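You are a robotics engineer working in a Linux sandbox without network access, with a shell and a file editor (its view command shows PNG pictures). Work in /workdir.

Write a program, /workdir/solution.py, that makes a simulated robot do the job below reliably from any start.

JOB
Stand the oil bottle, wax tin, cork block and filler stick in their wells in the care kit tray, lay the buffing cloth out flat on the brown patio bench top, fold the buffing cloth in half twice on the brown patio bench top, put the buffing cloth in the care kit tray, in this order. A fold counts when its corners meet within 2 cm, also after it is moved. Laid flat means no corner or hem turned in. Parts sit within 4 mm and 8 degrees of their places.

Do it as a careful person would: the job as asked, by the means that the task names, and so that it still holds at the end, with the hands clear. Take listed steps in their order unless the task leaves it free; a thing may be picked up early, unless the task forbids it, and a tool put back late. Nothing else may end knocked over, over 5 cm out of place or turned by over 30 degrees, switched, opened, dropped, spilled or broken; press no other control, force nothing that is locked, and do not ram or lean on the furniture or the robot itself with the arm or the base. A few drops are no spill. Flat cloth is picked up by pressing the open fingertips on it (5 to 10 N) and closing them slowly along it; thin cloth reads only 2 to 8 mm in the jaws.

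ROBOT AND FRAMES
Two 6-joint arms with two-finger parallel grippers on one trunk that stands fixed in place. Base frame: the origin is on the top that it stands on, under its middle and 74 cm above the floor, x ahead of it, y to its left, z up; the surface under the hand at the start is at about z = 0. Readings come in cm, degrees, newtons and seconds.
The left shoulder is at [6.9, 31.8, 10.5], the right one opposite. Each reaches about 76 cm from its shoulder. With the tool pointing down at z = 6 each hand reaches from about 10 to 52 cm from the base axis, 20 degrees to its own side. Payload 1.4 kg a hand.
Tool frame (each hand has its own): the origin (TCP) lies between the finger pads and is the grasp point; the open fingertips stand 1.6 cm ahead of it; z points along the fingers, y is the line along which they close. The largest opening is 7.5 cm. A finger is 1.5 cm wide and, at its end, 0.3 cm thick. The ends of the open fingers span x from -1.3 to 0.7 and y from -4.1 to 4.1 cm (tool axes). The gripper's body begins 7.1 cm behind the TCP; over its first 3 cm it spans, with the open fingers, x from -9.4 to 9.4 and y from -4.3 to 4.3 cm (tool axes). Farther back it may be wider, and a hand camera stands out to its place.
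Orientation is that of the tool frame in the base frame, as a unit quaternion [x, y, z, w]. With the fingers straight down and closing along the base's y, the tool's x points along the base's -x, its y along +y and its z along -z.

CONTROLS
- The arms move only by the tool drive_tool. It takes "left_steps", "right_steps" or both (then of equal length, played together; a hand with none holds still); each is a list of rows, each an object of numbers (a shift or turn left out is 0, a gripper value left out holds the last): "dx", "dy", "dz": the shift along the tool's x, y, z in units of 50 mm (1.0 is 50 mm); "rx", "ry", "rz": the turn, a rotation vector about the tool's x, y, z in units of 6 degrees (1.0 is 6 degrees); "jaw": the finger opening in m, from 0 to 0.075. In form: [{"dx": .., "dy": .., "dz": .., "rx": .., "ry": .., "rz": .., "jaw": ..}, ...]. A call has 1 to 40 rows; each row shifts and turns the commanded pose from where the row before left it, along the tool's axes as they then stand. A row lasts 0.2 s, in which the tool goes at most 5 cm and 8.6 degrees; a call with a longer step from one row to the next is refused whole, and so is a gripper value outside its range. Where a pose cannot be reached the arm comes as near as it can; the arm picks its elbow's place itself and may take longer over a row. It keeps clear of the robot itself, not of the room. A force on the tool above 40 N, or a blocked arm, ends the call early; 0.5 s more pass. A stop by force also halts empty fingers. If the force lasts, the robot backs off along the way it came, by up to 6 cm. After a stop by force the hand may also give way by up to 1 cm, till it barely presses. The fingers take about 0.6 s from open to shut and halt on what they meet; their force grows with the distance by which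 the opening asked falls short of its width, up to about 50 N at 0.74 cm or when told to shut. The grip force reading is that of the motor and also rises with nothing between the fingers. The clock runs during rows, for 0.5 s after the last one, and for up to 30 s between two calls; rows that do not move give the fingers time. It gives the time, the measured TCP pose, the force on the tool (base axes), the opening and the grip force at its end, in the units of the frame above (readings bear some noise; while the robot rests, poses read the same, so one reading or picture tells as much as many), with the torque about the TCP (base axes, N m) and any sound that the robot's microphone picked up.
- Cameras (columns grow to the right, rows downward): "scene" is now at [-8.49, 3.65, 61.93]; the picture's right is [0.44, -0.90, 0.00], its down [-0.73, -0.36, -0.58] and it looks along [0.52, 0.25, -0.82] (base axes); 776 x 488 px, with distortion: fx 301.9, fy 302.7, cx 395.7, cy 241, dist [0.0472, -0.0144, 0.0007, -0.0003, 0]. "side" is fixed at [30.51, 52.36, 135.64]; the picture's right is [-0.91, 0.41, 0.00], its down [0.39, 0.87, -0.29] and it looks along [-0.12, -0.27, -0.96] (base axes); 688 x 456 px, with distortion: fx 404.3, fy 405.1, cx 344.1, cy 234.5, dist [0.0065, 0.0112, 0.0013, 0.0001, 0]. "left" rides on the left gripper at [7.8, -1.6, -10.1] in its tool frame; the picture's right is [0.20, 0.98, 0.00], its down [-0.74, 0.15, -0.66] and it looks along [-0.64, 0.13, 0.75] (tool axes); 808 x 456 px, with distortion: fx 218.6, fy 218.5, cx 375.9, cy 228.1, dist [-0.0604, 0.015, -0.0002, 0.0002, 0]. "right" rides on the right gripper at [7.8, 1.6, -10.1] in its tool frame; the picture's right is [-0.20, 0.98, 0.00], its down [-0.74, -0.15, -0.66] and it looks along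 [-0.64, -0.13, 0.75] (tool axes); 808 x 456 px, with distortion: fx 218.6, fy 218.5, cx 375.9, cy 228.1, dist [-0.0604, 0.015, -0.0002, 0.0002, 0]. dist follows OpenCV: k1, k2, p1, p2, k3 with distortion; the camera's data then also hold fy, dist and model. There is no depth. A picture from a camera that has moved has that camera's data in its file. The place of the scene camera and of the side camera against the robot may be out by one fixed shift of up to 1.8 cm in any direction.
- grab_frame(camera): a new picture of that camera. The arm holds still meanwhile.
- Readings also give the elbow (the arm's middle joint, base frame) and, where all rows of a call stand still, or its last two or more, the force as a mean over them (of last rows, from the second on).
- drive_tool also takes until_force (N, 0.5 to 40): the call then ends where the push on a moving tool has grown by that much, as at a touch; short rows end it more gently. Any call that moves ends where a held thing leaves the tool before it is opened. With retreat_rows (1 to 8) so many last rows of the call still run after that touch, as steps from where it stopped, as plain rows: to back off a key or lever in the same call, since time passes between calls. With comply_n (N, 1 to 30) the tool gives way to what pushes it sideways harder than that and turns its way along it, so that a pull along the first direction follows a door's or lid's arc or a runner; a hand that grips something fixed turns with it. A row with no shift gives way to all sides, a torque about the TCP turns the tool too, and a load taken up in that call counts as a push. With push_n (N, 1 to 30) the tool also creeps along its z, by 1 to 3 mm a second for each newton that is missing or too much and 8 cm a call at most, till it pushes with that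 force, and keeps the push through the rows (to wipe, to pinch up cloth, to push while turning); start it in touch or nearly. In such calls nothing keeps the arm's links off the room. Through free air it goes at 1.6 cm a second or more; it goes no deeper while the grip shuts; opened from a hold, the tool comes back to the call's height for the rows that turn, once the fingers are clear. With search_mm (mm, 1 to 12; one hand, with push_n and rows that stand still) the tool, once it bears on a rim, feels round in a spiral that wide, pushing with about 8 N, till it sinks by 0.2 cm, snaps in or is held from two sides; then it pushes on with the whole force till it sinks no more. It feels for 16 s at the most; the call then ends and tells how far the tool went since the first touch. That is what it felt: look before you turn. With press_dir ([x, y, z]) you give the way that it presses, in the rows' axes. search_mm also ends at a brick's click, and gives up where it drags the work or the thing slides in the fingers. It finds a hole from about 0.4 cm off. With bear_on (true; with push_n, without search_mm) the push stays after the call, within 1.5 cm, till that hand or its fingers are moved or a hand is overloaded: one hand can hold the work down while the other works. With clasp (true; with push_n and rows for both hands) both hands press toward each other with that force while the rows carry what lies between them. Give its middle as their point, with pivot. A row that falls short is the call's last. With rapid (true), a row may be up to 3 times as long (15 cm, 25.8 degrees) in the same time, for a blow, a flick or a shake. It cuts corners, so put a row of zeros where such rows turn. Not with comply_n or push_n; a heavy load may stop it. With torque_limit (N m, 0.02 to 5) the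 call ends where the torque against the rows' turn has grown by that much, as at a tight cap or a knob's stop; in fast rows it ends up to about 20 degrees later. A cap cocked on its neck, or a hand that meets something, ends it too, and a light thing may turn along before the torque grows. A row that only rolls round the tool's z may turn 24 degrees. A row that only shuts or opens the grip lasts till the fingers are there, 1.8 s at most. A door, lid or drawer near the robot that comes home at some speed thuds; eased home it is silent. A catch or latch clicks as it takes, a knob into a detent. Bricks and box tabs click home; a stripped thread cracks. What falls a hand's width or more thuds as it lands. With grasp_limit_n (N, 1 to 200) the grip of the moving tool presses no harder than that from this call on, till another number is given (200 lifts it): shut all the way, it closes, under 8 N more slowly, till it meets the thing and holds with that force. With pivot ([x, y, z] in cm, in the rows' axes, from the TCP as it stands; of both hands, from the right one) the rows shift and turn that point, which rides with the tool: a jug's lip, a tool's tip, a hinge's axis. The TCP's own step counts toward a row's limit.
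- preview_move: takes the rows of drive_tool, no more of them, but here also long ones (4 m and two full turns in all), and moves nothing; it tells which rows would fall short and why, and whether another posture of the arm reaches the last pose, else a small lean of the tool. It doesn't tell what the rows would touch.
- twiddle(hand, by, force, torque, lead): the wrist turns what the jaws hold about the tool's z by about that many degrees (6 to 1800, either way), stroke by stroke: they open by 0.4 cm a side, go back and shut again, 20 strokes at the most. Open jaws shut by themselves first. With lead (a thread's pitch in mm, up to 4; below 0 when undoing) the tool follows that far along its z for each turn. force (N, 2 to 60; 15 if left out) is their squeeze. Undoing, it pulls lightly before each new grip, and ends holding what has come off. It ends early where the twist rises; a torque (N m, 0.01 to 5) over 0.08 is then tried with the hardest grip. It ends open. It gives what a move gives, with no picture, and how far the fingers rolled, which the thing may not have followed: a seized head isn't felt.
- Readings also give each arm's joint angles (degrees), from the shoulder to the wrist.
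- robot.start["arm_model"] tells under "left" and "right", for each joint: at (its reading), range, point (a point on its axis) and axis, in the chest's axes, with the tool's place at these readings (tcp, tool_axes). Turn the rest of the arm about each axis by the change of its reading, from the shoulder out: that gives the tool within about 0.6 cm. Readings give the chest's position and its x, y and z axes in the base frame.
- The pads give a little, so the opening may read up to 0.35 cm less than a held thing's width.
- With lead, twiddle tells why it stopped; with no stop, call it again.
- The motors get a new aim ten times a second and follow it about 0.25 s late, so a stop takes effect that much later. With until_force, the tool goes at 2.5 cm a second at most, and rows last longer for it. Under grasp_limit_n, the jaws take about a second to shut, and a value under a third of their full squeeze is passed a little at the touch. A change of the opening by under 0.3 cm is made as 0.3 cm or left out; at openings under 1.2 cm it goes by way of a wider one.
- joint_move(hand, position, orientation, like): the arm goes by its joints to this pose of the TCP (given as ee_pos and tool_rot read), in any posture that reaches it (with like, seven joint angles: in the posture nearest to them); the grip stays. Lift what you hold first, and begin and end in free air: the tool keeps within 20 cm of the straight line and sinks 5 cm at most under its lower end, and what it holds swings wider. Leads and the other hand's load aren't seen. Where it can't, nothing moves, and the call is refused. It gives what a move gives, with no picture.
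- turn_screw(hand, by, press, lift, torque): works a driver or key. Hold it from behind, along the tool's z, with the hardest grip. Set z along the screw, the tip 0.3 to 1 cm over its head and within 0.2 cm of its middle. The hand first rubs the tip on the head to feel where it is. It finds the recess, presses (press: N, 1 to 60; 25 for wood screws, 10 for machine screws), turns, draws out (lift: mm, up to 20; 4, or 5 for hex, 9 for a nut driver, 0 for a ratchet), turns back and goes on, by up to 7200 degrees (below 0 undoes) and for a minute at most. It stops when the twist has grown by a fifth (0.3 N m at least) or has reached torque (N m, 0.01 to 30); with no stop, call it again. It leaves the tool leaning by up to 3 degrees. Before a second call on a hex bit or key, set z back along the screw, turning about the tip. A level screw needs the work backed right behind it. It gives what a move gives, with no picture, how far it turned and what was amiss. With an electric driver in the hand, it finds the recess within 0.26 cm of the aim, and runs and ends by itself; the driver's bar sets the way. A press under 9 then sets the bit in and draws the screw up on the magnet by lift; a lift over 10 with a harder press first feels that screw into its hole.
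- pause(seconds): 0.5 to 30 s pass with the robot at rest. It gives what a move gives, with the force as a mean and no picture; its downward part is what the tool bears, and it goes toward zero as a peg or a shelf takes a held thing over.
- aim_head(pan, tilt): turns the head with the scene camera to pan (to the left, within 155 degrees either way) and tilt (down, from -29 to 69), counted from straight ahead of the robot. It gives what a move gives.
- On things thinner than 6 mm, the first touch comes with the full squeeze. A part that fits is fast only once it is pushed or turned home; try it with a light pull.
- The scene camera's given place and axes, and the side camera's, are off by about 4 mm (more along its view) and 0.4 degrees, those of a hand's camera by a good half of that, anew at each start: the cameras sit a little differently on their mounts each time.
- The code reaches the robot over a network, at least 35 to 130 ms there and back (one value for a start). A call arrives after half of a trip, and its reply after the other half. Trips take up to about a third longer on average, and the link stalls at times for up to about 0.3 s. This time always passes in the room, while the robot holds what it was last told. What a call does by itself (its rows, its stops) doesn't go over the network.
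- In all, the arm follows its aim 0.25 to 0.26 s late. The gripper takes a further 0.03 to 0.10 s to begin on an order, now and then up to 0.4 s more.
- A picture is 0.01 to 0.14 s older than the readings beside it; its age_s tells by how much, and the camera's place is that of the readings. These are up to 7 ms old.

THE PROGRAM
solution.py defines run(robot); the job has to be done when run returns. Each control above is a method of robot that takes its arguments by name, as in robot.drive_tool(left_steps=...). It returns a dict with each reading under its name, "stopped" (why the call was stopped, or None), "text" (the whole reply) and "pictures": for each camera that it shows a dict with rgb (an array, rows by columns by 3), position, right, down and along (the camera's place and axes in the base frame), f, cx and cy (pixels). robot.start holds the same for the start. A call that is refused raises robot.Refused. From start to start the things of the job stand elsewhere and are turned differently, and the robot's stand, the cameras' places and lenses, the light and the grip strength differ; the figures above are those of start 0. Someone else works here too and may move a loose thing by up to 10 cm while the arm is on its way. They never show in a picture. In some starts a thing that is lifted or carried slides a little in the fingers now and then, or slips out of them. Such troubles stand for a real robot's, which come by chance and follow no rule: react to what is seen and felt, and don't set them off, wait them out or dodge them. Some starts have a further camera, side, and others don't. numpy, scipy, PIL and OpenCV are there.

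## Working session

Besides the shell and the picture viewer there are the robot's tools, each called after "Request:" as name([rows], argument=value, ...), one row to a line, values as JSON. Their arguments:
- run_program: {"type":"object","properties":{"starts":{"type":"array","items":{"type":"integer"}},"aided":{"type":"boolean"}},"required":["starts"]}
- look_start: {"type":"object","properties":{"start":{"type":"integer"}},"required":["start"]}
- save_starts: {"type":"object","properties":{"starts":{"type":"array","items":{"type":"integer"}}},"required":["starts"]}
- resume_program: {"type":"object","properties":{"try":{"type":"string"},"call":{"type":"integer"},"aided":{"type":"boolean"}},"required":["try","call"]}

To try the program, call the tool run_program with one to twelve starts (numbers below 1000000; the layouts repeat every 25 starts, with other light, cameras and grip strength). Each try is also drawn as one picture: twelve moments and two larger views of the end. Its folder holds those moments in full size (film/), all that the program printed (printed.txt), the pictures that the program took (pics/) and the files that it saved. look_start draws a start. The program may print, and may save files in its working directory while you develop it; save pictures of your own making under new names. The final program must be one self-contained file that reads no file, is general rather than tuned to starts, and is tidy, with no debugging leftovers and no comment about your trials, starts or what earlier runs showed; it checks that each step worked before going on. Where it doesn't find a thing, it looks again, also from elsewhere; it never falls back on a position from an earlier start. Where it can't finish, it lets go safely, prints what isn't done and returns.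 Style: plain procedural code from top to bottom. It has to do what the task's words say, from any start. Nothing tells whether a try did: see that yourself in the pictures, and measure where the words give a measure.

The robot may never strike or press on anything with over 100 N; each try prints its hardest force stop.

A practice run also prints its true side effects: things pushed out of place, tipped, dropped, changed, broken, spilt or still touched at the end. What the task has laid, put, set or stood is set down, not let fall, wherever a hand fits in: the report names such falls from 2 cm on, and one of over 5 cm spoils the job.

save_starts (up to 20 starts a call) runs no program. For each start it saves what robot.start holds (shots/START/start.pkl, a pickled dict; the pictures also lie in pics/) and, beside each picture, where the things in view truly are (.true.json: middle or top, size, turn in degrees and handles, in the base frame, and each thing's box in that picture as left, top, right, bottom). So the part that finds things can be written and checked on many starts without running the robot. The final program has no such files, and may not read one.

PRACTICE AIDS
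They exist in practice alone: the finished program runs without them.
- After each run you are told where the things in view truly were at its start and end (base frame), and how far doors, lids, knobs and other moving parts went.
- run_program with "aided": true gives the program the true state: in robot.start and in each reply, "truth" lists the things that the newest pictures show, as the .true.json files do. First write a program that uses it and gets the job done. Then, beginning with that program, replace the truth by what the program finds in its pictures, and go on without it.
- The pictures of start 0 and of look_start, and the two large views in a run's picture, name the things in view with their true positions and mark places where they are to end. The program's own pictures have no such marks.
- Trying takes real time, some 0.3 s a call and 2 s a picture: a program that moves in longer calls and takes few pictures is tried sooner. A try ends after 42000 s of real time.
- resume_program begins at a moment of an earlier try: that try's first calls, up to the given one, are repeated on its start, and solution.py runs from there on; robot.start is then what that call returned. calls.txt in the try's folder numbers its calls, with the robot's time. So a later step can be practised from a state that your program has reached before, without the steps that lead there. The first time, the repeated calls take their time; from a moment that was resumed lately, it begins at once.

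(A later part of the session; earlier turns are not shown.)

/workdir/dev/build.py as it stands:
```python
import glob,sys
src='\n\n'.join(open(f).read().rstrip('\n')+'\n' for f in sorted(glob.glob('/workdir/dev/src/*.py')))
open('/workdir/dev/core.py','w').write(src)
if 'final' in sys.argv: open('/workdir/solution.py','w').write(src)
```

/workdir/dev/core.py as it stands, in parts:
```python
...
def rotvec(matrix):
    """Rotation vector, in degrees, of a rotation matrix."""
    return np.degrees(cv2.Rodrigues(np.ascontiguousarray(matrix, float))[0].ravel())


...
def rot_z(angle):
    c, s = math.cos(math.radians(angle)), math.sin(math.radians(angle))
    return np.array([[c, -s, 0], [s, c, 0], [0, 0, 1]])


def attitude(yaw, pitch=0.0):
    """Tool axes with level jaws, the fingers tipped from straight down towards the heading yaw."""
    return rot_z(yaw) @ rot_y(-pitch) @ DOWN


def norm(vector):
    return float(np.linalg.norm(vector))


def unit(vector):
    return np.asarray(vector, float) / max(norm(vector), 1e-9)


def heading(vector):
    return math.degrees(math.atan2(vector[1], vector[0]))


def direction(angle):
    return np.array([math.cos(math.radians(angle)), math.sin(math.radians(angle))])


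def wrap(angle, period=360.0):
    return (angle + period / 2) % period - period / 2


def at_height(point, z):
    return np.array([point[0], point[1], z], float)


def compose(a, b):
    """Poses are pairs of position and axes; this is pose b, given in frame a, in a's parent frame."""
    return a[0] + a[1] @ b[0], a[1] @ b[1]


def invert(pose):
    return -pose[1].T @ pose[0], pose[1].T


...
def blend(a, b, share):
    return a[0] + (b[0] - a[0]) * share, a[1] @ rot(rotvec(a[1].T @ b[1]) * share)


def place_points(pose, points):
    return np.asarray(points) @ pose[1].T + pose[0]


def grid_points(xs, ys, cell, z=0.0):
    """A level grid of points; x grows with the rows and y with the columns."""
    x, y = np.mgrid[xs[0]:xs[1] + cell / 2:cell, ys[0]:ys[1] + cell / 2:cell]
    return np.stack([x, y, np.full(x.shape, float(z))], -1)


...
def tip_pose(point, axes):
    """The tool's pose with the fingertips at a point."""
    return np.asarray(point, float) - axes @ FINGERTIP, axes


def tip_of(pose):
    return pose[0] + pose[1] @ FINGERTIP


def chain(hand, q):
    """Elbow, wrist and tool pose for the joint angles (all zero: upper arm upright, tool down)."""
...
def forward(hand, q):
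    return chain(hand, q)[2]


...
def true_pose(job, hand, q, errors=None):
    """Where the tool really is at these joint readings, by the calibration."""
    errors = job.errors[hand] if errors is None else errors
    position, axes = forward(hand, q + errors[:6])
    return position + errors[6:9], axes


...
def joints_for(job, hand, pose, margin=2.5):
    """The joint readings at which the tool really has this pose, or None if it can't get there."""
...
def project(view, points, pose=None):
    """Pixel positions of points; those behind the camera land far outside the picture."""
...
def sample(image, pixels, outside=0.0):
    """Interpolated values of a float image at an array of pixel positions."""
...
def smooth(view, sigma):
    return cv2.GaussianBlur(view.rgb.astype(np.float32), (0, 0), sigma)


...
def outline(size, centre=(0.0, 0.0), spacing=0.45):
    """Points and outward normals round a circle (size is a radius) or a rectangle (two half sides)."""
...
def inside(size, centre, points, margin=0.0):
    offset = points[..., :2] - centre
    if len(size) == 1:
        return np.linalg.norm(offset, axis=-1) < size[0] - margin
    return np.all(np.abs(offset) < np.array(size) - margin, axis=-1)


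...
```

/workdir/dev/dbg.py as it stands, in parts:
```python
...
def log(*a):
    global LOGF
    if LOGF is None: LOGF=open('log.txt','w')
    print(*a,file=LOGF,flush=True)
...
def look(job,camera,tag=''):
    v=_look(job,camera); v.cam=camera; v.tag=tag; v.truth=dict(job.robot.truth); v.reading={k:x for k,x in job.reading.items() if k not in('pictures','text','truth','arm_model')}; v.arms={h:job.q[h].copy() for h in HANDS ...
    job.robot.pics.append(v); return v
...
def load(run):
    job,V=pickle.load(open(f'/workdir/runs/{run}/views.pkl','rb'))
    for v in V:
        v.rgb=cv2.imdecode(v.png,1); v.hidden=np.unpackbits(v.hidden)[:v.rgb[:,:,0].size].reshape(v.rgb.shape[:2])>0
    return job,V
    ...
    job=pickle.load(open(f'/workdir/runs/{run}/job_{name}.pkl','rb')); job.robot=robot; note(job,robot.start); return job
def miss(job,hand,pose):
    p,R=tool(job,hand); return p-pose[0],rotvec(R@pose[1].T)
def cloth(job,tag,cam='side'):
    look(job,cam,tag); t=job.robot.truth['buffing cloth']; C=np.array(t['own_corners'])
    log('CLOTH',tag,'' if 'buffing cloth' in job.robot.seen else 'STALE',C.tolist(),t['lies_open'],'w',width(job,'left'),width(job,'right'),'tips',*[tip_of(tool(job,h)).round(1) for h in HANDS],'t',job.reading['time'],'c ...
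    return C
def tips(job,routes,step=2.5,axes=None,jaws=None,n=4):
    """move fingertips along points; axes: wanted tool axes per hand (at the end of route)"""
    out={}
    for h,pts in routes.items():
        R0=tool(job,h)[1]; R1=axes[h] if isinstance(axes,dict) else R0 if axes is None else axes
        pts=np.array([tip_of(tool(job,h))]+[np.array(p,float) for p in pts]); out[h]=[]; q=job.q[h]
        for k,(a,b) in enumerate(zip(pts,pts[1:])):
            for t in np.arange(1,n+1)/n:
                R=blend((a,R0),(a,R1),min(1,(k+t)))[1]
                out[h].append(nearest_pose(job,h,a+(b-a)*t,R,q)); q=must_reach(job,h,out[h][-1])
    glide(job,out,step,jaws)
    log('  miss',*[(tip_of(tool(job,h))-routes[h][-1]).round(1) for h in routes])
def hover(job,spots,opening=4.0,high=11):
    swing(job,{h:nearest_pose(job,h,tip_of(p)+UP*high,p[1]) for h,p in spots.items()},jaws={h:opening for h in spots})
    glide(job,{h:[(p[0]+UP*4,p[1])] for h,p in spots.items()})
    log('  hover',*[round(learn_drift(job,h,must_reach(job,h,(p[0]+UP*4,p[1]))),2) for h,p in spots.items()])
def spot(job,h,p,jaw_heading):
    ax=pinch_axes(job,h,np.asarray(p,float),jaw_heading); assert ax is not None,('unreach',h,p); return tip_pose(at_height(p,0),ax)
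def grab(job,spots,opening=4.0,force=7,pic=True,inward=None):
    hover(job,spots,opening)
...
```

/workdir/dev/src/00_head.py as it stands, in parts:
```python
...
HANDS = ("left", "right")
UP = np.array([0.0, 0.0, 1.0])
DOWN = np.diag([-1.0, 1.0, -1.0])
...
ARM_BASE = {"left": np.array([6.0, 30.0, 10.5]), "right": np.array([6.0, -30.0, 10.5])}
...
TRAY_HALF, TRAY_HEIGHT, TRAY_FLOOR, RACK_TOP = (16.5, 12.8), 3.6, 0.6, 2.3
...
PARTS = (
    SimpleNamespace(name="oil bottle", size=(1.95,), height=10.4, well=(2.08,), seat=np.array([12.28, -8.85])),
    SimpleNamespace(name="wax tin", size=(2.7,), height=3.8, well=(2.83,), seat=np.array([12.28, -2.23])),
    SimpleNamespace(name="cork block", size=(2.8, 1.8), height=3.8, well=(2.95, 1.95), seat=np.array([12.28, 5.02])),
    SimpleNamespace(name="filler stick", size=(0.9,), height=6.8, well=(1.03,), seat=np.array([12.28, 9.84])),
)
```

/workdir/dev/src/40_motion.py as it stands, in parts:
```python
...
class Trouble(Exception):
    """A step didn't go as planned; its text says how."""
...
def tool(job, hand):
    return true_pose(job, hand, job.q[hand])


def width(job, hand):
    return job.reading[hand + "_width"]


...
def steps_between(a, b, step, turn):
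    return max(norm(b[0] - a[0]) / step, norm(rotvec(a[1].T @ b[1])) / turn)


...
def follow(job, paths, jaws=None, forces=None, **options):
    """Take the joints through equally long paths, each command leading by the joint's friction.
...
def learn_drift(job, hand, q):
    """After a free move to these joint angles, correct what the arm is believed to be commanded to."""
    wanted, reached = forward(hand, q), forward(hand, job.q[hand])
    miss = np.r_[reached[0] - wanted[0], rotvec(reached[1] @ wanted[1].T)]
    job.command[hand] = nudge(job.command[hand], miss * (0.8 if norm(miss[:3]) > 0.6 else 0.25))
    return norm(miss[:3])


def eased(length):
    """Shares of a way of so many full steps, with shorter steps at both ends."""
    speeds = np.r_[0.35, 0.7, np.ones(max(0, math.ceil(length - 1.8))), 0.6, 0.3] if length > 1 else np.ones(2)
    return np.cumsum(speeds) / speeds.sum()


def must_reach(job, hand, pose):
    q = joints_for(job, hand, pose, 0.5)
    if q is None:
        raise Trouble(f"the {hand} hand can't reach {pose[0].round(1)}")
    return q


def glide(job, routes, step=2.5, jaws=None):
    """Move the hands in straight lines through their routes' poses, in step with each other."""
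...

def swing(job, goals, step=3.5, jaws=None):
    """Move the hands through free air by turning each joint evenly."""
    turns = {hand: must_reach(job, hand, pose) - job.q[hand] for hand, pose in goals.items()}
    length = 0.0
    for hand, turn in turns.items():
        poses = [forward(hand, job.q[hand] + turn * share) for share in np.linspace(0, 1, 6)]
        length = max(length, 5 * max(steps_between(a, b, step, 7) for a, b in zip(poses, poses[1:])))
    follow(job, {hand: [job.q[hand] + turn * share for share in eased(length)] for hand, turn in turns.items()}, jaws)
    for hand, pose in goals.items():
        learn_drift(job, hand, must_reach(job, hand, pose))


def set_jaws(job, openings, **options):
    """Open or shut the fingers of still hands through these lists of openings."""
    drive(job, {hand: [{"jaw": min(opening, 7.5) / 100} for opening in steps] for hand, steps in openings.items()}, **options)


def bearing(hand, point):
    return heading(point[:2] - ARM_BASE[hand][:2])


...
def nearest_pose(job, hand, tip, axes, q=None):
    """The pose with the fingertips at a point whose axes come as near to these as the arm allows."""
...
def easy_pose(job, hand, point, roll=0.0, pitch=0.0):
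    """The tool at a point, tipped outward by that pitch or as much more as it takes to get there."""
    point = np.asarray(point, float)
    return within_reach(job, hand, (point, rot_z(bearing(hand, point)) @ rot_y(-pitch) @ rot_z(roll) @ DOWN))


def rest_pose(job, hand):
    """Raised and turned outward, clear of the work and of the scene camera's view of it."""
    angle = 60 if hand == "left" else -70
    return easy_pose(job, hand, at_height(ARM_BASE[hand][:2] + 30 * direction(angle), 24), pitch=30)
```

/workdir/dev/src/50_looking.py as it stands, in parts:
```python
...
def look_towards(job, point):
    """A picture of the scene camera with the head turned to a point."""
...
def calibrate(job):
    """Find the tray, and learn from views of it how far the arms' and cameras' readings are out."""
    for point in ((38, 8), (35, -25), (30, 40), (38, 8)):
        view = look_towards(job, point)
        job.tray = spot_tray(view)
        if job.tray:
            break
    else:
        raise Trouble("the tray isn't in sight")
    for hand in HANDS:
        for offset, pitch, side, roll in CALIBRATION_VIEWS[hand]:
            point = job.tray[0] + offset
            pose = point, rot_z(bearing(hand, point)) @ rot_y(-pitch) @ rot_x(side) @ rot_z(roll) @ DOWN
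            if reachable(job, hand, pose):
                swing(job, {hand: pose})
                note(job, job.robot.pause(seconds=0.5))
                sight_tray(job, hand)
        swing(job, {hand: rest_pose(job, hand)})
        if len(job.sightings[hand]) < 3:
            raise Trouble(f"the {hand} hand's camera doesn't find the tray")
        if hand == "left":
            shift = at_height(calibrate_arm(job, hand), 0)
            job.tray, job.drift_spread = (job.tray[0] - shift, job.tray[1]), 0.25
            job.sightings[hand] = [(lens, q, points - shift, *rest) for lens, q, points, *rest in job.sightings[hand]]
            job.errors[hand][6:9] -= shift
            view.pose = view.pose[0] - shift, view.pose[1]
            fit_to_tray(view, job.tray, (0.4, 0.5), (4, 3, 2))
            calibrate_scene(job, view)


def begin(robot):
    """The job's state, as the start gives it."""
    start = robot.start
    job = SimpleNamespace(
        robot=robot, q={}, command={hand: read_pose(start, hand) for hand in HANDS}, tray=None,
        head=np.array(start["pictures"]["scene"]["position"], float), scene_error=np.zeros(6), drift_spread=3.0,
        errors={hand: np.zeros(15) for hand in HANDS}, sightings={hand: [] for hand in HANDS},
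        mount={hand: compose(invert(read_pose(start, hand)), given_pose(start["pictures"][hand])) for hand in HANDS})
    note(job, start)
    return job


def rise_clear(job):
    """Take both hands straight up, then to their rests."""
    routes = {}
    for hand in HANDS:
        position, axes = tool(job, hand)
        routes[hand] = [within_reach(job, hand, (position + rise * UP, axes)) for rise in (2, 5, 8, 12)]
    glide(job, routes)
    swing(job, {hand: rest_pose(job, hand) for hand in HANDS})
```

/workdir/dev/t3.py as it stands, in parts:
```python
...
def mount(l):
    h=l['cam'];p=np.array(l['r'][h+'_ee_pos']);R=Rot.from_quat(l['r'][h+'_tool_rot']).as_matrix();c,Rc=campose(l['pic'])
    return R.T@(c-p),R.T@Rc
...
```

View /workdir/dev/m1.png

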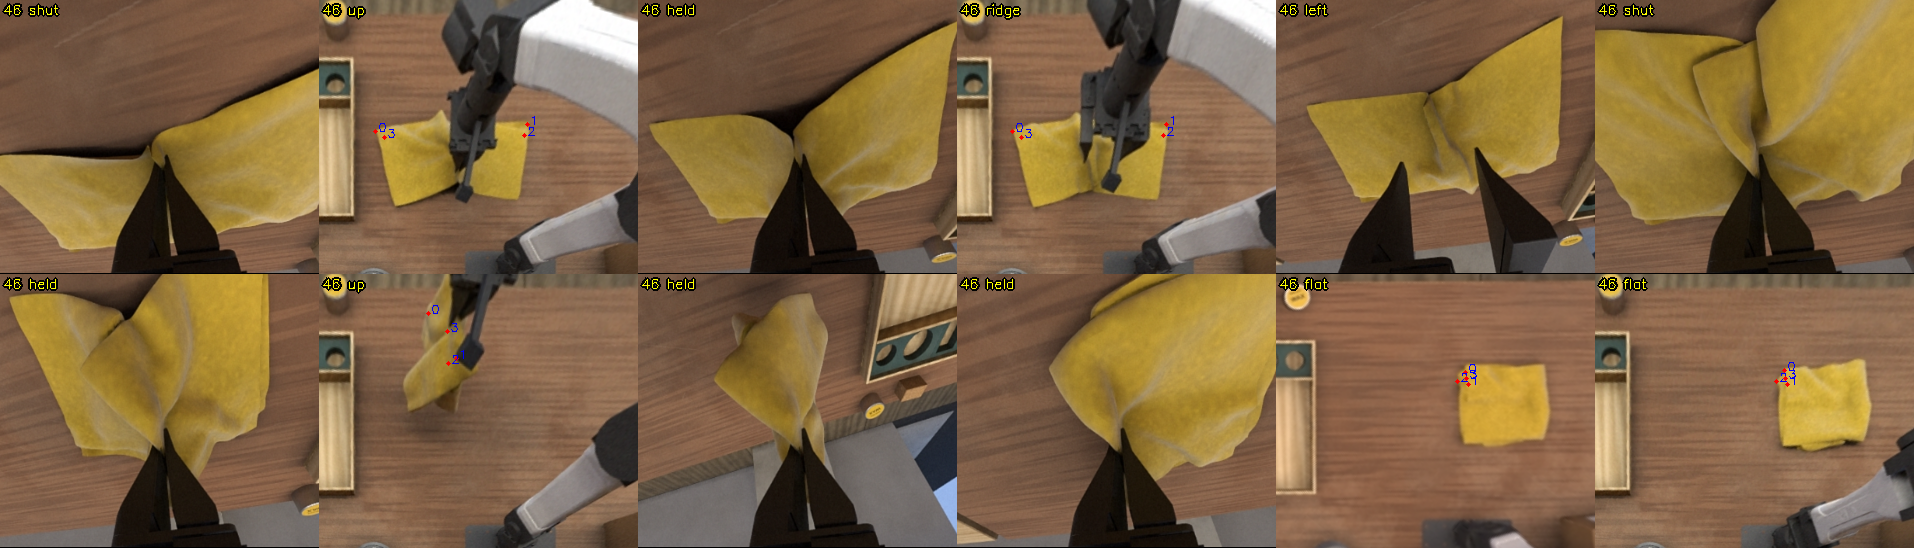

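```bash
cd /workdir
cat > dev/src/20_hand.py <<'E'
# --------------------------------------------------------------------------- the hand's shape


def box_corners(xs, ys, zs):
    return np.array([(x, y, z) for x in xs for y in ys for z in zs], float)


def finger_corners(side, opening):
    """The corners of a finger in the tool's frame: four at its tip, then four at its root."""
    inner = side * opening / 2
    return np.r_[box_corners((-1.2, 0.6), (inner, inner + side * 0.35), (1.6,)),
                 box_corners((-6.2, 1.8), (inner, inner + side * 2.1), (-6.6,))]


def hide_hand(view, mount, opening):
    """Mark the pixels that show the camera's own gripper."""
    body = box_corners((-9.4, 1.2), (-6.0, 6.0), (-7.1, -9.0))
    mask = np.zeros(view.hidden.shape, np.uint8)
    for corners in (finger_corners(1, opening), finger_corners(-1, opening), body):
        cv2.fillConvexPoly(mask, cv2.convexHull(project(view, corners, mount).astype(np.int32)), 1)
    view.hidden = cv2.dilate(mask, np.ones((17, 17))) > 0
    view.hidden[int(project(view, body, mount)[:, 1].min()) + 40:] = True


def hand_points(job, hand, opening):
    """Points all over the fingers, the gripper's body and its camera, in the tool's frame."""
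    points = [box_corners(np.linspace(-9.4, 1.2, 7), np.linspace(-4.8, 4.8, 7), (-7.1, -10.0, -13.0)),
              box_corners((-8.0, -4.4, -0.8), (-3.5, 0.0, 3.5), (-16.0, -19.0)),
              job.mount[hand][0] + box_corners(*[(-1.7, 0.0, 1.7)] * 3)]
    for side in (-1, 1):
        tip, root = finger_corners(side, opening).reshape(2, 4, 3)
        for share in np.linspace(0, 1, 8):
            level = tip + (root - tip) * share
            points += [level, (level[:2] + level[2:]) / 2]
    return np.concatenate(points)


def distance_to(thing, points):
    """How far points are from an upright thing: a cylinder or a box, with its pose at the middle of its foot."""
    local = (points - thing.pose[0]) @ thing.pose[1]
    if len(thing.size) == 1:
        beyond = np.stack([np.linalg.norm(local[..., :2], axis=-1) - thing.size[0], local[..., 2] - thing.height], -1)
    else:
        beyond = np.abs(local) - (*thing.size, thing.height)
    return np.linalg.norm(np.maximum(beyond, 0), axis=-1) + np.minimum(beyond.max(-1), 0)


def obstacles(job):
    """The tray, the camera's pole and the parts, as far as they are known."""
    things = [SimpleNamespace(pose=(np.zeros(3), np.eye(3)), size=(5.0,), height=70.0)]
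    if job.tray:
        things.append(SimpleNamespace(pose=job.tray, size=TRAY_HALF, height=TRAY_HEIGHT))
    return things + [SimpleNamespace(pose=job.places[part.name], size=part.size, height=part.height)
                     for part in PARTS if part.name in job.places]


def clearance(job, hand, poses, opening, things=None):
    """The least distance between the hand, at any of these poses, and the things around."""
    points = hand_points(job, hand, opening)
    points = np.array([place_points(pose, points) for pose in poses])
    off_bench = points[..., 2] + 5 * (np.linalg.norm(points - [[tip_of(pose)] for pose in poses], axis=-1) < 5)
    return min(off_bench.min(), *(distance_to(thing, points).min() for thing in things or obstacles(job)))


def arm_gap(job, q):
    """The room between the two arms at these joint angles."""
    clouds = []
    for hand in HANDS:
        elbow, wrist, pose = chain(hand, q[hand])
        spine = np.r_[np.linspace(elbow, wrist, 7), np.linspace(wrist, place_points(pose, (-4.4, 0, -11)), 5)]
        ends = place_points(pose, [job.mount[hand][0], (0, 0, 0), (-2, 0, -4)])
        clouds.append((np.r_[spine, ends], np.r_[[5.0] * 9, [6.5] * 3, 3.0, 3.0, 4.5]))
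    (a, radii_a), (b, radii_b) = clouds
    return (np.linalg.norm(a[:, None] - b, axis=-1) - radii_a[:, None] - radii_b).min()
E
python3 - <<'E'
p='dev/src/40_motion.py'; s=open(p).read()
a=s.index('def swing('); b=s.index('def set_jaws(')
s=s[:a]+'''def joint_paths(job, routes, step=3.5):
    """Paths that turn each joint evenly from one pose of a route to the next, in step with each other."""
    stops = {hand: np.array([job.q[hand], *(must_reach(job, hand, pose) for pose in route)]) for hand, route in routes.items()}
    legs = 1e-6
    for hand, qs in stops.items():
        poses = [[forward(hand, q) for q in np.linspace(a, b, 5)] for a, b in zip(qs, qs[1:])]
        legs = np.maximum(legs, [4 * max(steps_between(a, b, step, 7) for a, b in zip(leg, leg[1:])) for leg in poses])
    marks = eased(legs.sum()) * legs.sum()
    return {hand: np.array([np.interp(marks, np.r_[0, np.cumsum(legs)], joint) for joint in qs.T]).T
            for hand, qs in stops.items()}


def raised(job, hand, pose, height):
    """The pose lifted straight up till the fingertips are at least at that height."""
    tip = tip_of(pose)
    return pose if tip[2] >= height else nearest_pose(job, hand, at_height(tip, height), pose[1], joints_for(job, hand, pose))


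def travel(job, goals, jaws=None):
    """Take the hands to their goals through free air, going as high as it takes to clear everything."""
    for height in (0, 8, 13, 18, 24, 30):
        routes = {hand: [raised(job, hand, pose, height * share) for pose, share in (
            (tool(job, hand), 0.5), (tool(job, hand), 1), (goal, 1), (goal, 0.5), (goal, 0))] for hand, goal in goals.items()}
        paths = joint_paths(job, routes)
        for hand, path in paths.items():
            opening = max(width(job, hand), (jaws or {}).get(hand, 0))
            poses = [true_pose(job, hand, q) for q in path]
            room = min(2.5, clearance(job, hand, [tool(job, hand), goals[hand]], opening) - 0.2)
            if clearance(job, hand, poses, opening) < room or min(tip_of(pose)[2] for pose in poses) < min(
                    tip_of(tool(job, hand))[2], tip_of(goals[hand])[2], 6) - 0.3 or (
                    height < 8 and min(tip_of(tool(job, hand))[2], tip_of(goals[hand])[2]) < 6):
                break
        else:
            follow(job, paths, jaws)
            for hand, path in paths.items():
                if learn_drift(job, hand, path[-1]) > 3.5:
                    raise Trouble(f"the {hand} hand didn't get to its place")
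            return
    raise Trouble("there is no free way for the hand")


def carry(job, routes, axes=None, step=2.5):
    """Move the fingertips in straight lines through points, the tools keeping as near as they can to these axes."""
    poses = {hand: [] for hand in routes}
    for hand, route in routes.items():
        start, q = tool(job, hand), job.q[hand]
        points = np.array([tip_of(start), *route], float)
        for along in np.arange(1, 3 * len(route) + 1) / 3:
            tip = np.array([np.interp(along, np.arange(len(points)), values) for values in points.T])
            wanted = blend(start, (start[0], axes[hand]), min(1.0, along / min(2, len(route))))[1] if axes else start[1]
            poses[hand].append(nearest_pose(job, hand, tip, wanted, q))
            q = must_reach(job, hand, poses[hand][-1])
    follow(job, joint_paths(job, poses, step))


'''+s[b:]
s=s.replace('''    angle = 60 if hand == "left" else -70
    return easy_pose(job, hand, at_height(ARM_BASE[hand][:2] + 30 * direction(angle), 24), pitch=30)''','''    angle = 10 if hand == "left" else -70
    return easy_pose(job, hand, at_height(ARM_BASE[hand][:2] + 30 * direction(angle), 24), pitch=30)


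def park(job, hands=HANDS):
    travel(job, {hand: rest_pose(job, hand) for hand in hands})''')
open(p,'w').write(s)
p='dev/src/50_looking.py'; s=open(p).read()
s=s.replace("swing(job, {hand: pose})","travel(job, {hand: pose})").replace("        swing(job, {hand: rest_pose(job, hand)})\n        if len","        park(job, [hand])\n        if len")
s=s.replace("tray=None,\n","tray=None, places={},\n")
s=s.replace('''    swing(job, {hand: rest_pose(job, hand) for hand in HANDS})''','''    follow(job, joint_paths(job, {"left": [easy_pose(job, "left", at_height(ARM_BASE["left"][:2] + 30 * direction(60), 24), pitch=30)],
                                  "right": [rest_pose(job, "right")]}))''')
open(p,'w').write(s)
p='dev/src/00_head.py'; s=open(p).read()
s=s.rstrip('\n')+'\nCLOTH_SIDE = 35.0\n'; open(p,'w').write(s)
E
cat > dev/src/70_cloth.py <<'E'
# --------------------------------------------------------------------------- seeing the cloth


def yellowness(view):
    """Near 1 on the cloth, near 0 on wood and on white."""
    r, g, b = cv2.split(smooth(view, 0.7))
    return np.clip(((g - b) / (g + b + 12) - 0.2) / 0.24, 0, 1) * np.clip((g / (r + 3) - 0.56) / 0.08, 0, 1)


def cloth_shape(job, view, z=0.3, cell=0.2):
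    """The largest yellow patch outside the tray, mapped on the level z, or None. Its outline runs anticlockwise."""
    ground = grid_points((-25, 75), (-75, 100), cell, z)
    mask = sample(yellowness(view) * ~view.hidden, project(view, ground)) > 0.5
    mask &= ~inside(np.add(TRAY_HALF, 0.5), (0, 0), place_points(invert(job.tray), ground))
    mask = cv2.morphologyEx(mask.astype(np.uint8), cv2.MORPH_OPEN, np.ones((3, 3)))
    mask = cv2.morphologyEx(mask, cv2.MORPH_CLOSE, np.ones((5, 5)))
    contour = max(cv2.findContours(mask, cv2.RETR_EXTERNAL, cv2.CHAIN_APPROX_NONE)[0], key=cv2.contourArea, default=None)
    if contour is None or cv2.contourArea(contour) * cell ** 2 < 40:
        return None
    mask = cv2.drawContours(np.zeros_like(mask), [contour], 0, 1, -1)
    edge = ground[contour[:, 0, 1], contour[:, 0, 0], :2]
    return SimpleNamespace(outline=edge, area=mask.sum() * cell ** 2, points=ground[mask > 0][:, :2], cell=cell,
                           origin=ground[0, 0, :2], depth=cv2.distanceTransform(mask, cv2.DIST_L2, 5) * cell)


def depth_in(shape, points):
    """How far points lie inside the shape's outline."""
    return sample(shape.depth, ((points - shape.origin) / shape.cell)[..., ::-1])


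def see_cloth(job, places=((36, -18), (10, 60), (30, -45), (35, 20))):
    """Get the arms out of the way and look for the cloth."""
    park(job)
    for place in places:
        shape = cloth_shape(job, look_towards(job, place))
        if shape:
            return shape
    raise Trouble("the cloth isn't in sight")


def sharp_corners(outline, most=125):
    """Indices of the points where an outline turns a corner of at most so many degrees."""
    ahead, behind = np.roll(outline, -18, 0) - outline, np.roll(outline, 18, 0) - outline
    angles = np.degrees(np.arctan2(ahead[:, 0] * behind[:, 1] - ahead[:, 1] * behind[:, 0], (ahead * behind).sum(1))) % 360
    least = np.min([np.roll(angles, shift) for shift in range(-15, 16)], axis=0)
    return np.flatnonzero((angles == least) & (angles < most))


def straight_run(outline, first, way, tolerance=1.3):
    """The far end of the straight stretch of outline that begins at a point and runs one way round."""
    points = outline[(first + way * np.arange(len(outline) // 2)) % len(outline)] - outline[first]
    lengths = np.linalg.norm(points, axis=1) + 1e-9
    off = np.abs(points[:, None, 0] * points[:, 1] - points[:, None, 1] * points[:, 0]) / lengths[:, None]
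    straight = np.tril(off).max(1) < tolerance
    return outline[first] + points[np.argmax(lengths * straight)]
E
cat > dev/src/72_pinch.py <<'E'
# --------------------------------------------------------------------------- pinching the cloth


def pinch_pose(job, hand, point, jaw_heading):
    """The most upright clear pose with level fingertips on a point of the bench and the jaws along a heading, or None."""
    yaw = bearing(hand, point) + wrap(jaw_heading + 90 - bearing(hand, point), 180)
    near_base = norm(point[:2] - ARM_BASE[hand][:2]) < 22
    for pitch in (-15, -8, 0) * near_base + tuple(range(5, 41, 4)):
        for turn in (0, 180):
            axes = attitude(yaw + turn, -pitch if turn else pitch)
            poses = [tip_pose(at_height(point, z), axes) for z in (0, 4)]
            if all(joints_for(job, hand, pose, 5) is not None for pose in poses) and clearance(job, hand, poses, 5) > 1:
                return poses[0]
    return None


def pinch_near(job, hand, shape, target, jaw_heading, margin):
    """The cost and pose of the best pinch near a point of the outline, with both fingertips well on the cloth."""
    points = shape.points[np.linalg.norm(shape.points - target, axis=1) < 9]
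    options = []
    for turn in (0, 20, -20, 45, -45, 70, -70, 90):
        across = direction(jaw_heading + turn) * PINCH_OPENING / 2
        fits = np.min([depth_in(shape, points + side * across) for side in (-1, 0, 1)], axis=0) > margin
        if fits.any():
            point = min(points[fits], key=lambda point: norm(point - target))
            pose = pinch_pose(job, hand, point, jaw_heading + turn)
            if pose:
                options.append((norm(point - target) + abs(turn) / 30 + 8 * (1 + pose[1][2, 2]), pose))
    return min(options, key=lambda option: option[0], default=(math.inf, None))


def hover(job, spots, opening):
    travel(job, {hand: (pose[0] + 4 * UP, pose[1]) for hand, pose in spots.items()}, dict.fromkeys(spots, opening))


def press(job, spots, force, heights=(3, 2, 1.2, 0.6, 0.2)):
    """Bring the fingertips down on the bench at these poses and bear down."""
    follow(job, {hand: [must_reach(job, hand, (pose[0] + UP * z, pose[1])) for z in (*heights, 0.1, 0.1, 0.1)]
                 for hand, pose in spots.items()}, forces=[0] * len(heights) + [force / 2, force, force])


def pinch(job, spots, force=7.0):
    """Press the open fingertips on the cloth at these poses and close them along it."""
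    press(job, spots, force)
    for _ in range(4):
        try:
            return set_jaws(job, {hand: [*np.linspace(width(job, hand), 1.3, 5)[1:], 0]
                                  if width(job, hand) > 1.7 else [0] * 5 for hand in spots})
        except Trouble:
            press(job, spots, force, ())


def holds_cloth(job, hand):
    return width(job, hand) > 0.1


def let_go(job, hands, opening=PINCH_OPENING, rise=6.0):
    """Open the fingers and lift them off the cloth."""
    set_jaws(job, {hand: [opening] for hand in hands})
    carry(job, {hand: [tip_of(tool(job, hand)) + rise * UP] for hand in hands}, step=2)


def take(job, spots, inward):
    """Pinch the cloth at these poses; a hand that comes up empty tries again a little further in."""
    hover(job, spots, PINCH_OPENING)
    for attempt in range(1, 4):
        pinch(job, spots)
        spots = {hand: (pose[0] + at_height(0.6 * inward[hand], 0), pose[1]) for hand, pose in spots.items()
                 if not holds_cloth(job, hand)}
        if not spots:
            return
        glide(job, {hand: [(pose[0] + 4 * UP, pose[1])] for hand, pose in spots.items()})
        set_jaws(job, {hand: [PINCH_OPENING + 0.5 * attempt] for hand in spots})
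    raise Trouble("the fingers don't get hold of the cloth")
E
cat > dev/src/74_flatten.py <<'E'
# --------------------------------------------------------------------------- laying the cloth out


def left_lane(job):
    """The y along which the left hand works beside the tray."""
    return min(place_points(job.tray, box_corners((-16.5, 16.5), (-12.8, 12.8), (0,)))[:, 1].min() - 6, -3.0)


def round_base(hand, radius, angle, z):
    return at_height(ARM_BASE[hand][:2] + radius * direction(angle), z)


def fetch_cloth(job, shape):
    """Lift the heap by its most outlying tip, bring it over and draw it out along the bench."""
    middle, hand = shape.points.mean(0), "left"
    tips = sorted(shape.outline[sharp_corners(shape.outline, 150)], key=lambda tip: -norm(tip - middle))
    for tip in tips:
        _, pose = pinch_near(job, hand, shape, tip, heading(tip - middle) + 90, 1.6)
        if pose:
            break
    else:
        raise Trouble("the cloth is out of reach")
    take(job, {hand: pose}, {hand: unit(middle - tip)})
    start, lane = bearing(hand, tip), left_lane(job)
    end = np.array([22.0, lane - 17])
    carry(job, {hand: [at_height(tip_of(pose), 20), round_base(hand, 27, start, 55)]}, {hand: attitude(start, 20)}, 3.5)
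    arc = [easy_pose(job, hand, round_base(hand, 27, angle, 56), pitch=60) for angle in np.linspace(start, -55, 4)[1:]]
    follow(job, joint_paths(job, {hand: arc}))
    carry(job, {hand: [at_height(end, 49)]}, {hand: attitude(bearing(hand, end), 20)})
    carry(job, {hand: [(30, lane - 15, 38), (42, lane - 8, 22), (52, lane, 4)]}, {hand: attitude(-40, 20)})
    let_go(job, [hand])
    return unit(end - (52, lane))


def choose_hem(shape, trail):
    """Two points of the outline to lift the cloth by: the ends of a hem if one shows, else those farthest apart."""
    edge, hems = shape.outline, []
    corners = sharp_corners(edge)
    for first in corners:
        lag = (edge[corners] @ trail).max() - edge[first] @ trail
        for way in (1, -1):
            end = straight_run(edge, first, way)
            length = norm(end - edge[first])
            if shape.area > 0.38 * CLOTH_SIDE ** 2 and 17 < length < CLOTH_SIDE + 3.5:
                hems.append((length - 1.5 * lag + 0.25 * (end - edge[first]) @ trail, edge[first], end))
    spans = np.linalg.norm(edge[:, None] - edge, axis=-1)
    ends = edge[list(np.unravel_index(spans.argmax(), spans.shape))]
    return [hem[1:] for hem in sorted(hems, key=lambda hem: -hem[0]) if hem[0] > 8] + [tuple(ends)]


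def plan_pinches(job, shape, ends):
    """Poses for both hands at two points of the outline, or None if they can't both get there."""
    plans = []
    for order in (ends, ends[::-1]):
        best = {hand: pinch_near(job, hand, shape, end, heading(ends[1] - ends[0]), 1.5) for hand, end in zip(HANDS, order)}
        spots = {hand: pose for hand, (_, pose) in best.items()}
        turn = abs(wrap(heading(order[0] - order[1]) - 90))
        if all(spots.values()) and turn < 115 and arm_gap(job, {hand: must_reach(job, hand, spots[hand]) for hand in HANDS}) > 2:
            plans.append((best["left"][0] + best["right"][0] + turn / 20, spots))
    return min(plans, key=lambda plan: plan[0], default=(0, None))[1]


def hands_apart(job):
    return norm(tip_of(tool(job, "left")) - tip_of(tool(job, "right")))


def stretch(job):
    """Draw the right hand away till the taut cloth holds it back; gives the distance between the hands."""
    tip, apart = tip_of(tool(job, "right")), hands_apart(job)
    for extra in np.arange(1.5, 1.4 * CLOTH_SIDE - apart, 1.5):
        carry(job, {"right": [tip - (0, extra, 0)]})
        if apart + extra - hands_apart(job) > 1.3:
            break
    return hands_apart(job)


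def lay_out(job, shape, spots):
    """Lift the cloth with both hands, stretch it and draw it down on the bench, the pinched face up."""
    tips = {hand: tip_of(pose)[:2] for hand, pose in spots.items()}
    middle, across = shape.points.mean(0), tips["left"] - tips["right"]
    take(job, spots, {hand: unit(middle - tips[hand]) for hand in HANDS})
    outward = (middle - tips["right"]) @ (-across[1], across[0]) > 0 or shape.area < 0.75 * CLOTH_SIDE ** 2
    turn, lane, apart = rot_z(wrap(90 - heading(across))), left_lane(job), hands_apart(job) - 1
    axes = {hand: turn @ spots[hand][1] for hand in HANDS}
    x = 25.0 if outward else 53.0
    lanes = {"left": lane, "right": lane - apart}
    carry(job, {hand: [at_height(tips[hand], 8), at_height((tips[hand] + (38, lanes[hand])) / 2, 22),
                       (38, lanes[hand], 33), (x, lanes[hand], 36)] for hand in HANDS}, axes)
    lanes["right"] = lane - stretch(job) + 0.3
    way = ((25, 32), (33, 26), (44, 16), (52, 7), (55, 2.5)) if outward else ((52, 33), (42, 28), (32, 18), (23, 7), (19, 2.5))
    carry(job, {hand: [(x, lanes[hand], z) for x, z in way] for hand in HANDS}, axes, 2)
    let_go(job, HANDS)
    return np.array([-1.0 if outward else 1.0, 0.0])
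E
sed -i 's/^CLOTH_SIDE = 35.0/CLOTH_SIDE, PINCH_OPENING = 35.0, 4.0/' dev/src/00_head.py
python3 dev/build.py; python3 - <<'E'
s=open('/workdir/dev/dbg.py').read()
a=s.index('def miss(')
s=s[:a]+'''def miss(job,hand,pose):
    p,R=tool(job,hand); return p-pose[0],rotvec(R@pose[1].T)
def cloth(job,tag,cam='scene'):
    look(job,cam,tag); return truth_log(job,tag)
def truth_log(job,tag):
    t=job.robot.truth['buffing cloth']; C=np.array(t['own_corners'])
    log('CLOTH',tag,'' if 'buffing cloth' in job.robot.seen else 'STALE',C.tolist(),t['lies_open'],'t',job.reading['time'],'calls',job.robot.calls)
    return C
def tag(job,name): job.robot.pics[-1].tag=name
def spread(C): return round(max(norm(a[:2]-b[:2]) for a in C for b in C),1)
def wrap_fn(name,after=None,before=None):
    f=getattr(core,name)
    def g(*a,**k):
        if before: before(*a,**k)
        r=f(*a,**k)
        if after: after(r,*a,**k)
        return r
    setattr(core,name,g); globals()[name]=g
def _pinched(r,job,spots,*a,**k):
    for h,p in spots.items(): log('  pinch',h,tip_of(p)[:2].round(1),'yaw',round(heading(p[1][:,1])-90),'tilt',round(math.degrees(math.acos(-p[1][2,2]))),'off',(tip_of(tool(job,h))-tip_of(p)).round(1),'w',width(job,h))
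wrap_fn('pinch',_pinched)
def true_parts(job,seated=True):
    for part in PARTS:
        job.places[part.name]=compose(job.tray,(at_height(part.seat,.6),np.eye(3)))
'''
open('/workdir/dev/dbg.py','w').write(s)
E
cat > dev/t20.py <<'E'
import sys; sys.path.insert(0,'/workdir/dev')
from dbg import *
for run in ('015_start16','015_start19','015_start21','015_start46','016_start46','020_start46'):
    job,V=load(run); job.places={}; true_parts(job)
    v=[v for v in V if v.cam=='scene'][-1]
    sh=cloth_shape(job,v); o=sh.outline
    print(run,v.tag,sh.area/35**2,np.sum(o[:,0]*np.roll(o[:,1],-1)-o[:,1]*np.roll(o[:,0],-1))/2,o[sharp_corners(o)].tolist())
    t=time.time()
    for ends in choose_hem(sh,np.array([1.,0]))[:3]:
        S=plan_pinches(job,sh,ends); print('  ',ends,S and [(tip_of(p).round(1),rotvec(p[1]@DOWN).round()) for p in S.values()])
    print(time.time()-t)
E
python3 dev/t20.py
```

```text
015_start16 airscene 0.4979591836734695 595.3000000000002 [[38.2, -21.199999999999996], [75.0, -30.0], [75.0, -16.599999999999994], [75.0, -14.399999999999999], [75.0, -6.799999999999997], [55.80000000000001, -10.0], [38.800000000000004, -11.399999999999999]]
   (array([ 75., -30.]), array([ 41.6, -23.6])) None
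   (array([ 75., -30.]), array([ 38.4, -12. ])) None
0.21736741065979004
015_start19 airscene 0.37155918367346946 438.3600000000002 [[51.60000000000001, -13.199999999999996], [75.0, -12.0], [75.0, -2.5999999999999943], [75.0, -2.3999999999999915], [75.0, -2.200000000000003], [75.0, -2.0], [75.0, -1.7999999999999972], [74.4, -0.20000000000000284], [45.8, 2.200000000000003], [45.8, 2.0], [37.800000000000004, 0.7999999999999972]]
   (array([ 75., -12.]), array([37.8,  0.8])) None
0.14684081077575684
015_start21 airscene 0.4080000000000001 487.14000000000016 [[75.0, -28.799999999999997], [75.0, -17.599999999999994], [72.80000000000001, -15.599999999999994], [75.0, -9.799999999999997], [61.0, -6.0], [51.60000000000001, -8.399999999999991], [51.400000000000006, -8.399999999999991], [45.8, -11.599999999999994]]
   (array([ 75. , -28.8]), array([ 45.8, -22.2])) None
   (array([ 75. , -28.8]), array([ 44.2, -13. ])) None
0.19865036010742188
015_start46 airscene 0.38106122448979596 456.9399999999997 [[38.6, -21.0], [75.0, -30.199999999999996], [75.0, -18.799999999999997], [38.800000000000004, -10.599999999999994]]
   (array([ 75. , -18.8]), array([ 39.2, -10. ])) None
   (array([ 75. , -30.2]), array([ 40. , -22.8])) None
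   (array([ 75. , -30.2]), array([ 39. , -10.2])) None
0.2615025043487549
016_start46 flat 0.6437551020408164 777.1599999999999 [[19.6, -31.799999999999997], [44.8, -32.0], [47.60000000000001, -1.2000000000000028], [22.6, -2.799999999999997]]
   (array([ 44.8, -32. ]), array([45.6, -8. ])) [(array([43.8, -8.4,  0. ]), array([  24.,    4., -160.])), (array([ 43.8, -28.6,   0. ]), array([-0., -5., -2.]))]
   (array([ 44.8, -32. ]), array([ 19.6, -31.2])) [(array([ 23.2, -29.6,   0. ]), array([-23., -32., -69.])), (array([ 42. , -30.2,   0. ]), array([ 4., -4., 88.]))]
   (array([ 19.8, -32.2]), array([47.4, -1. ])) [(array([44. , -3.2,  0. ]), array([ -6., -16., -41.])), (array([ 22.8, -28.6,   0. ]), array([  5.,  14., -41.]))]
0.3194434642791748
020_start46 flat 0.8690285714285716 1051.1800000000003 [[25.200000000000003, -33.4], [57.0, -32.0], [56.80000000000001, -2.0], [26.0, 0.4000000000000057]]
   (array([ 57., -32.]), array([55. , -7.2])) [(array([53.2, -6.8,  0. ]), array([ -5., -37., -15.])), (array([ 55.4, -28.8,   0. ]), array([  1., -13.,   5.]))]
   (array([ 57., -32.]), array([ 25., -33.])) None
   (array([ 57., -32.]), array([26. ,  0.4])) [(array([28.4, -2.2,  0. ]), array([  -6.,   -2., -136.])), (array([ 54.2, -29.2,   0. ]), array([  5., -12.,  44.]))]
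0.3370845317840576
```

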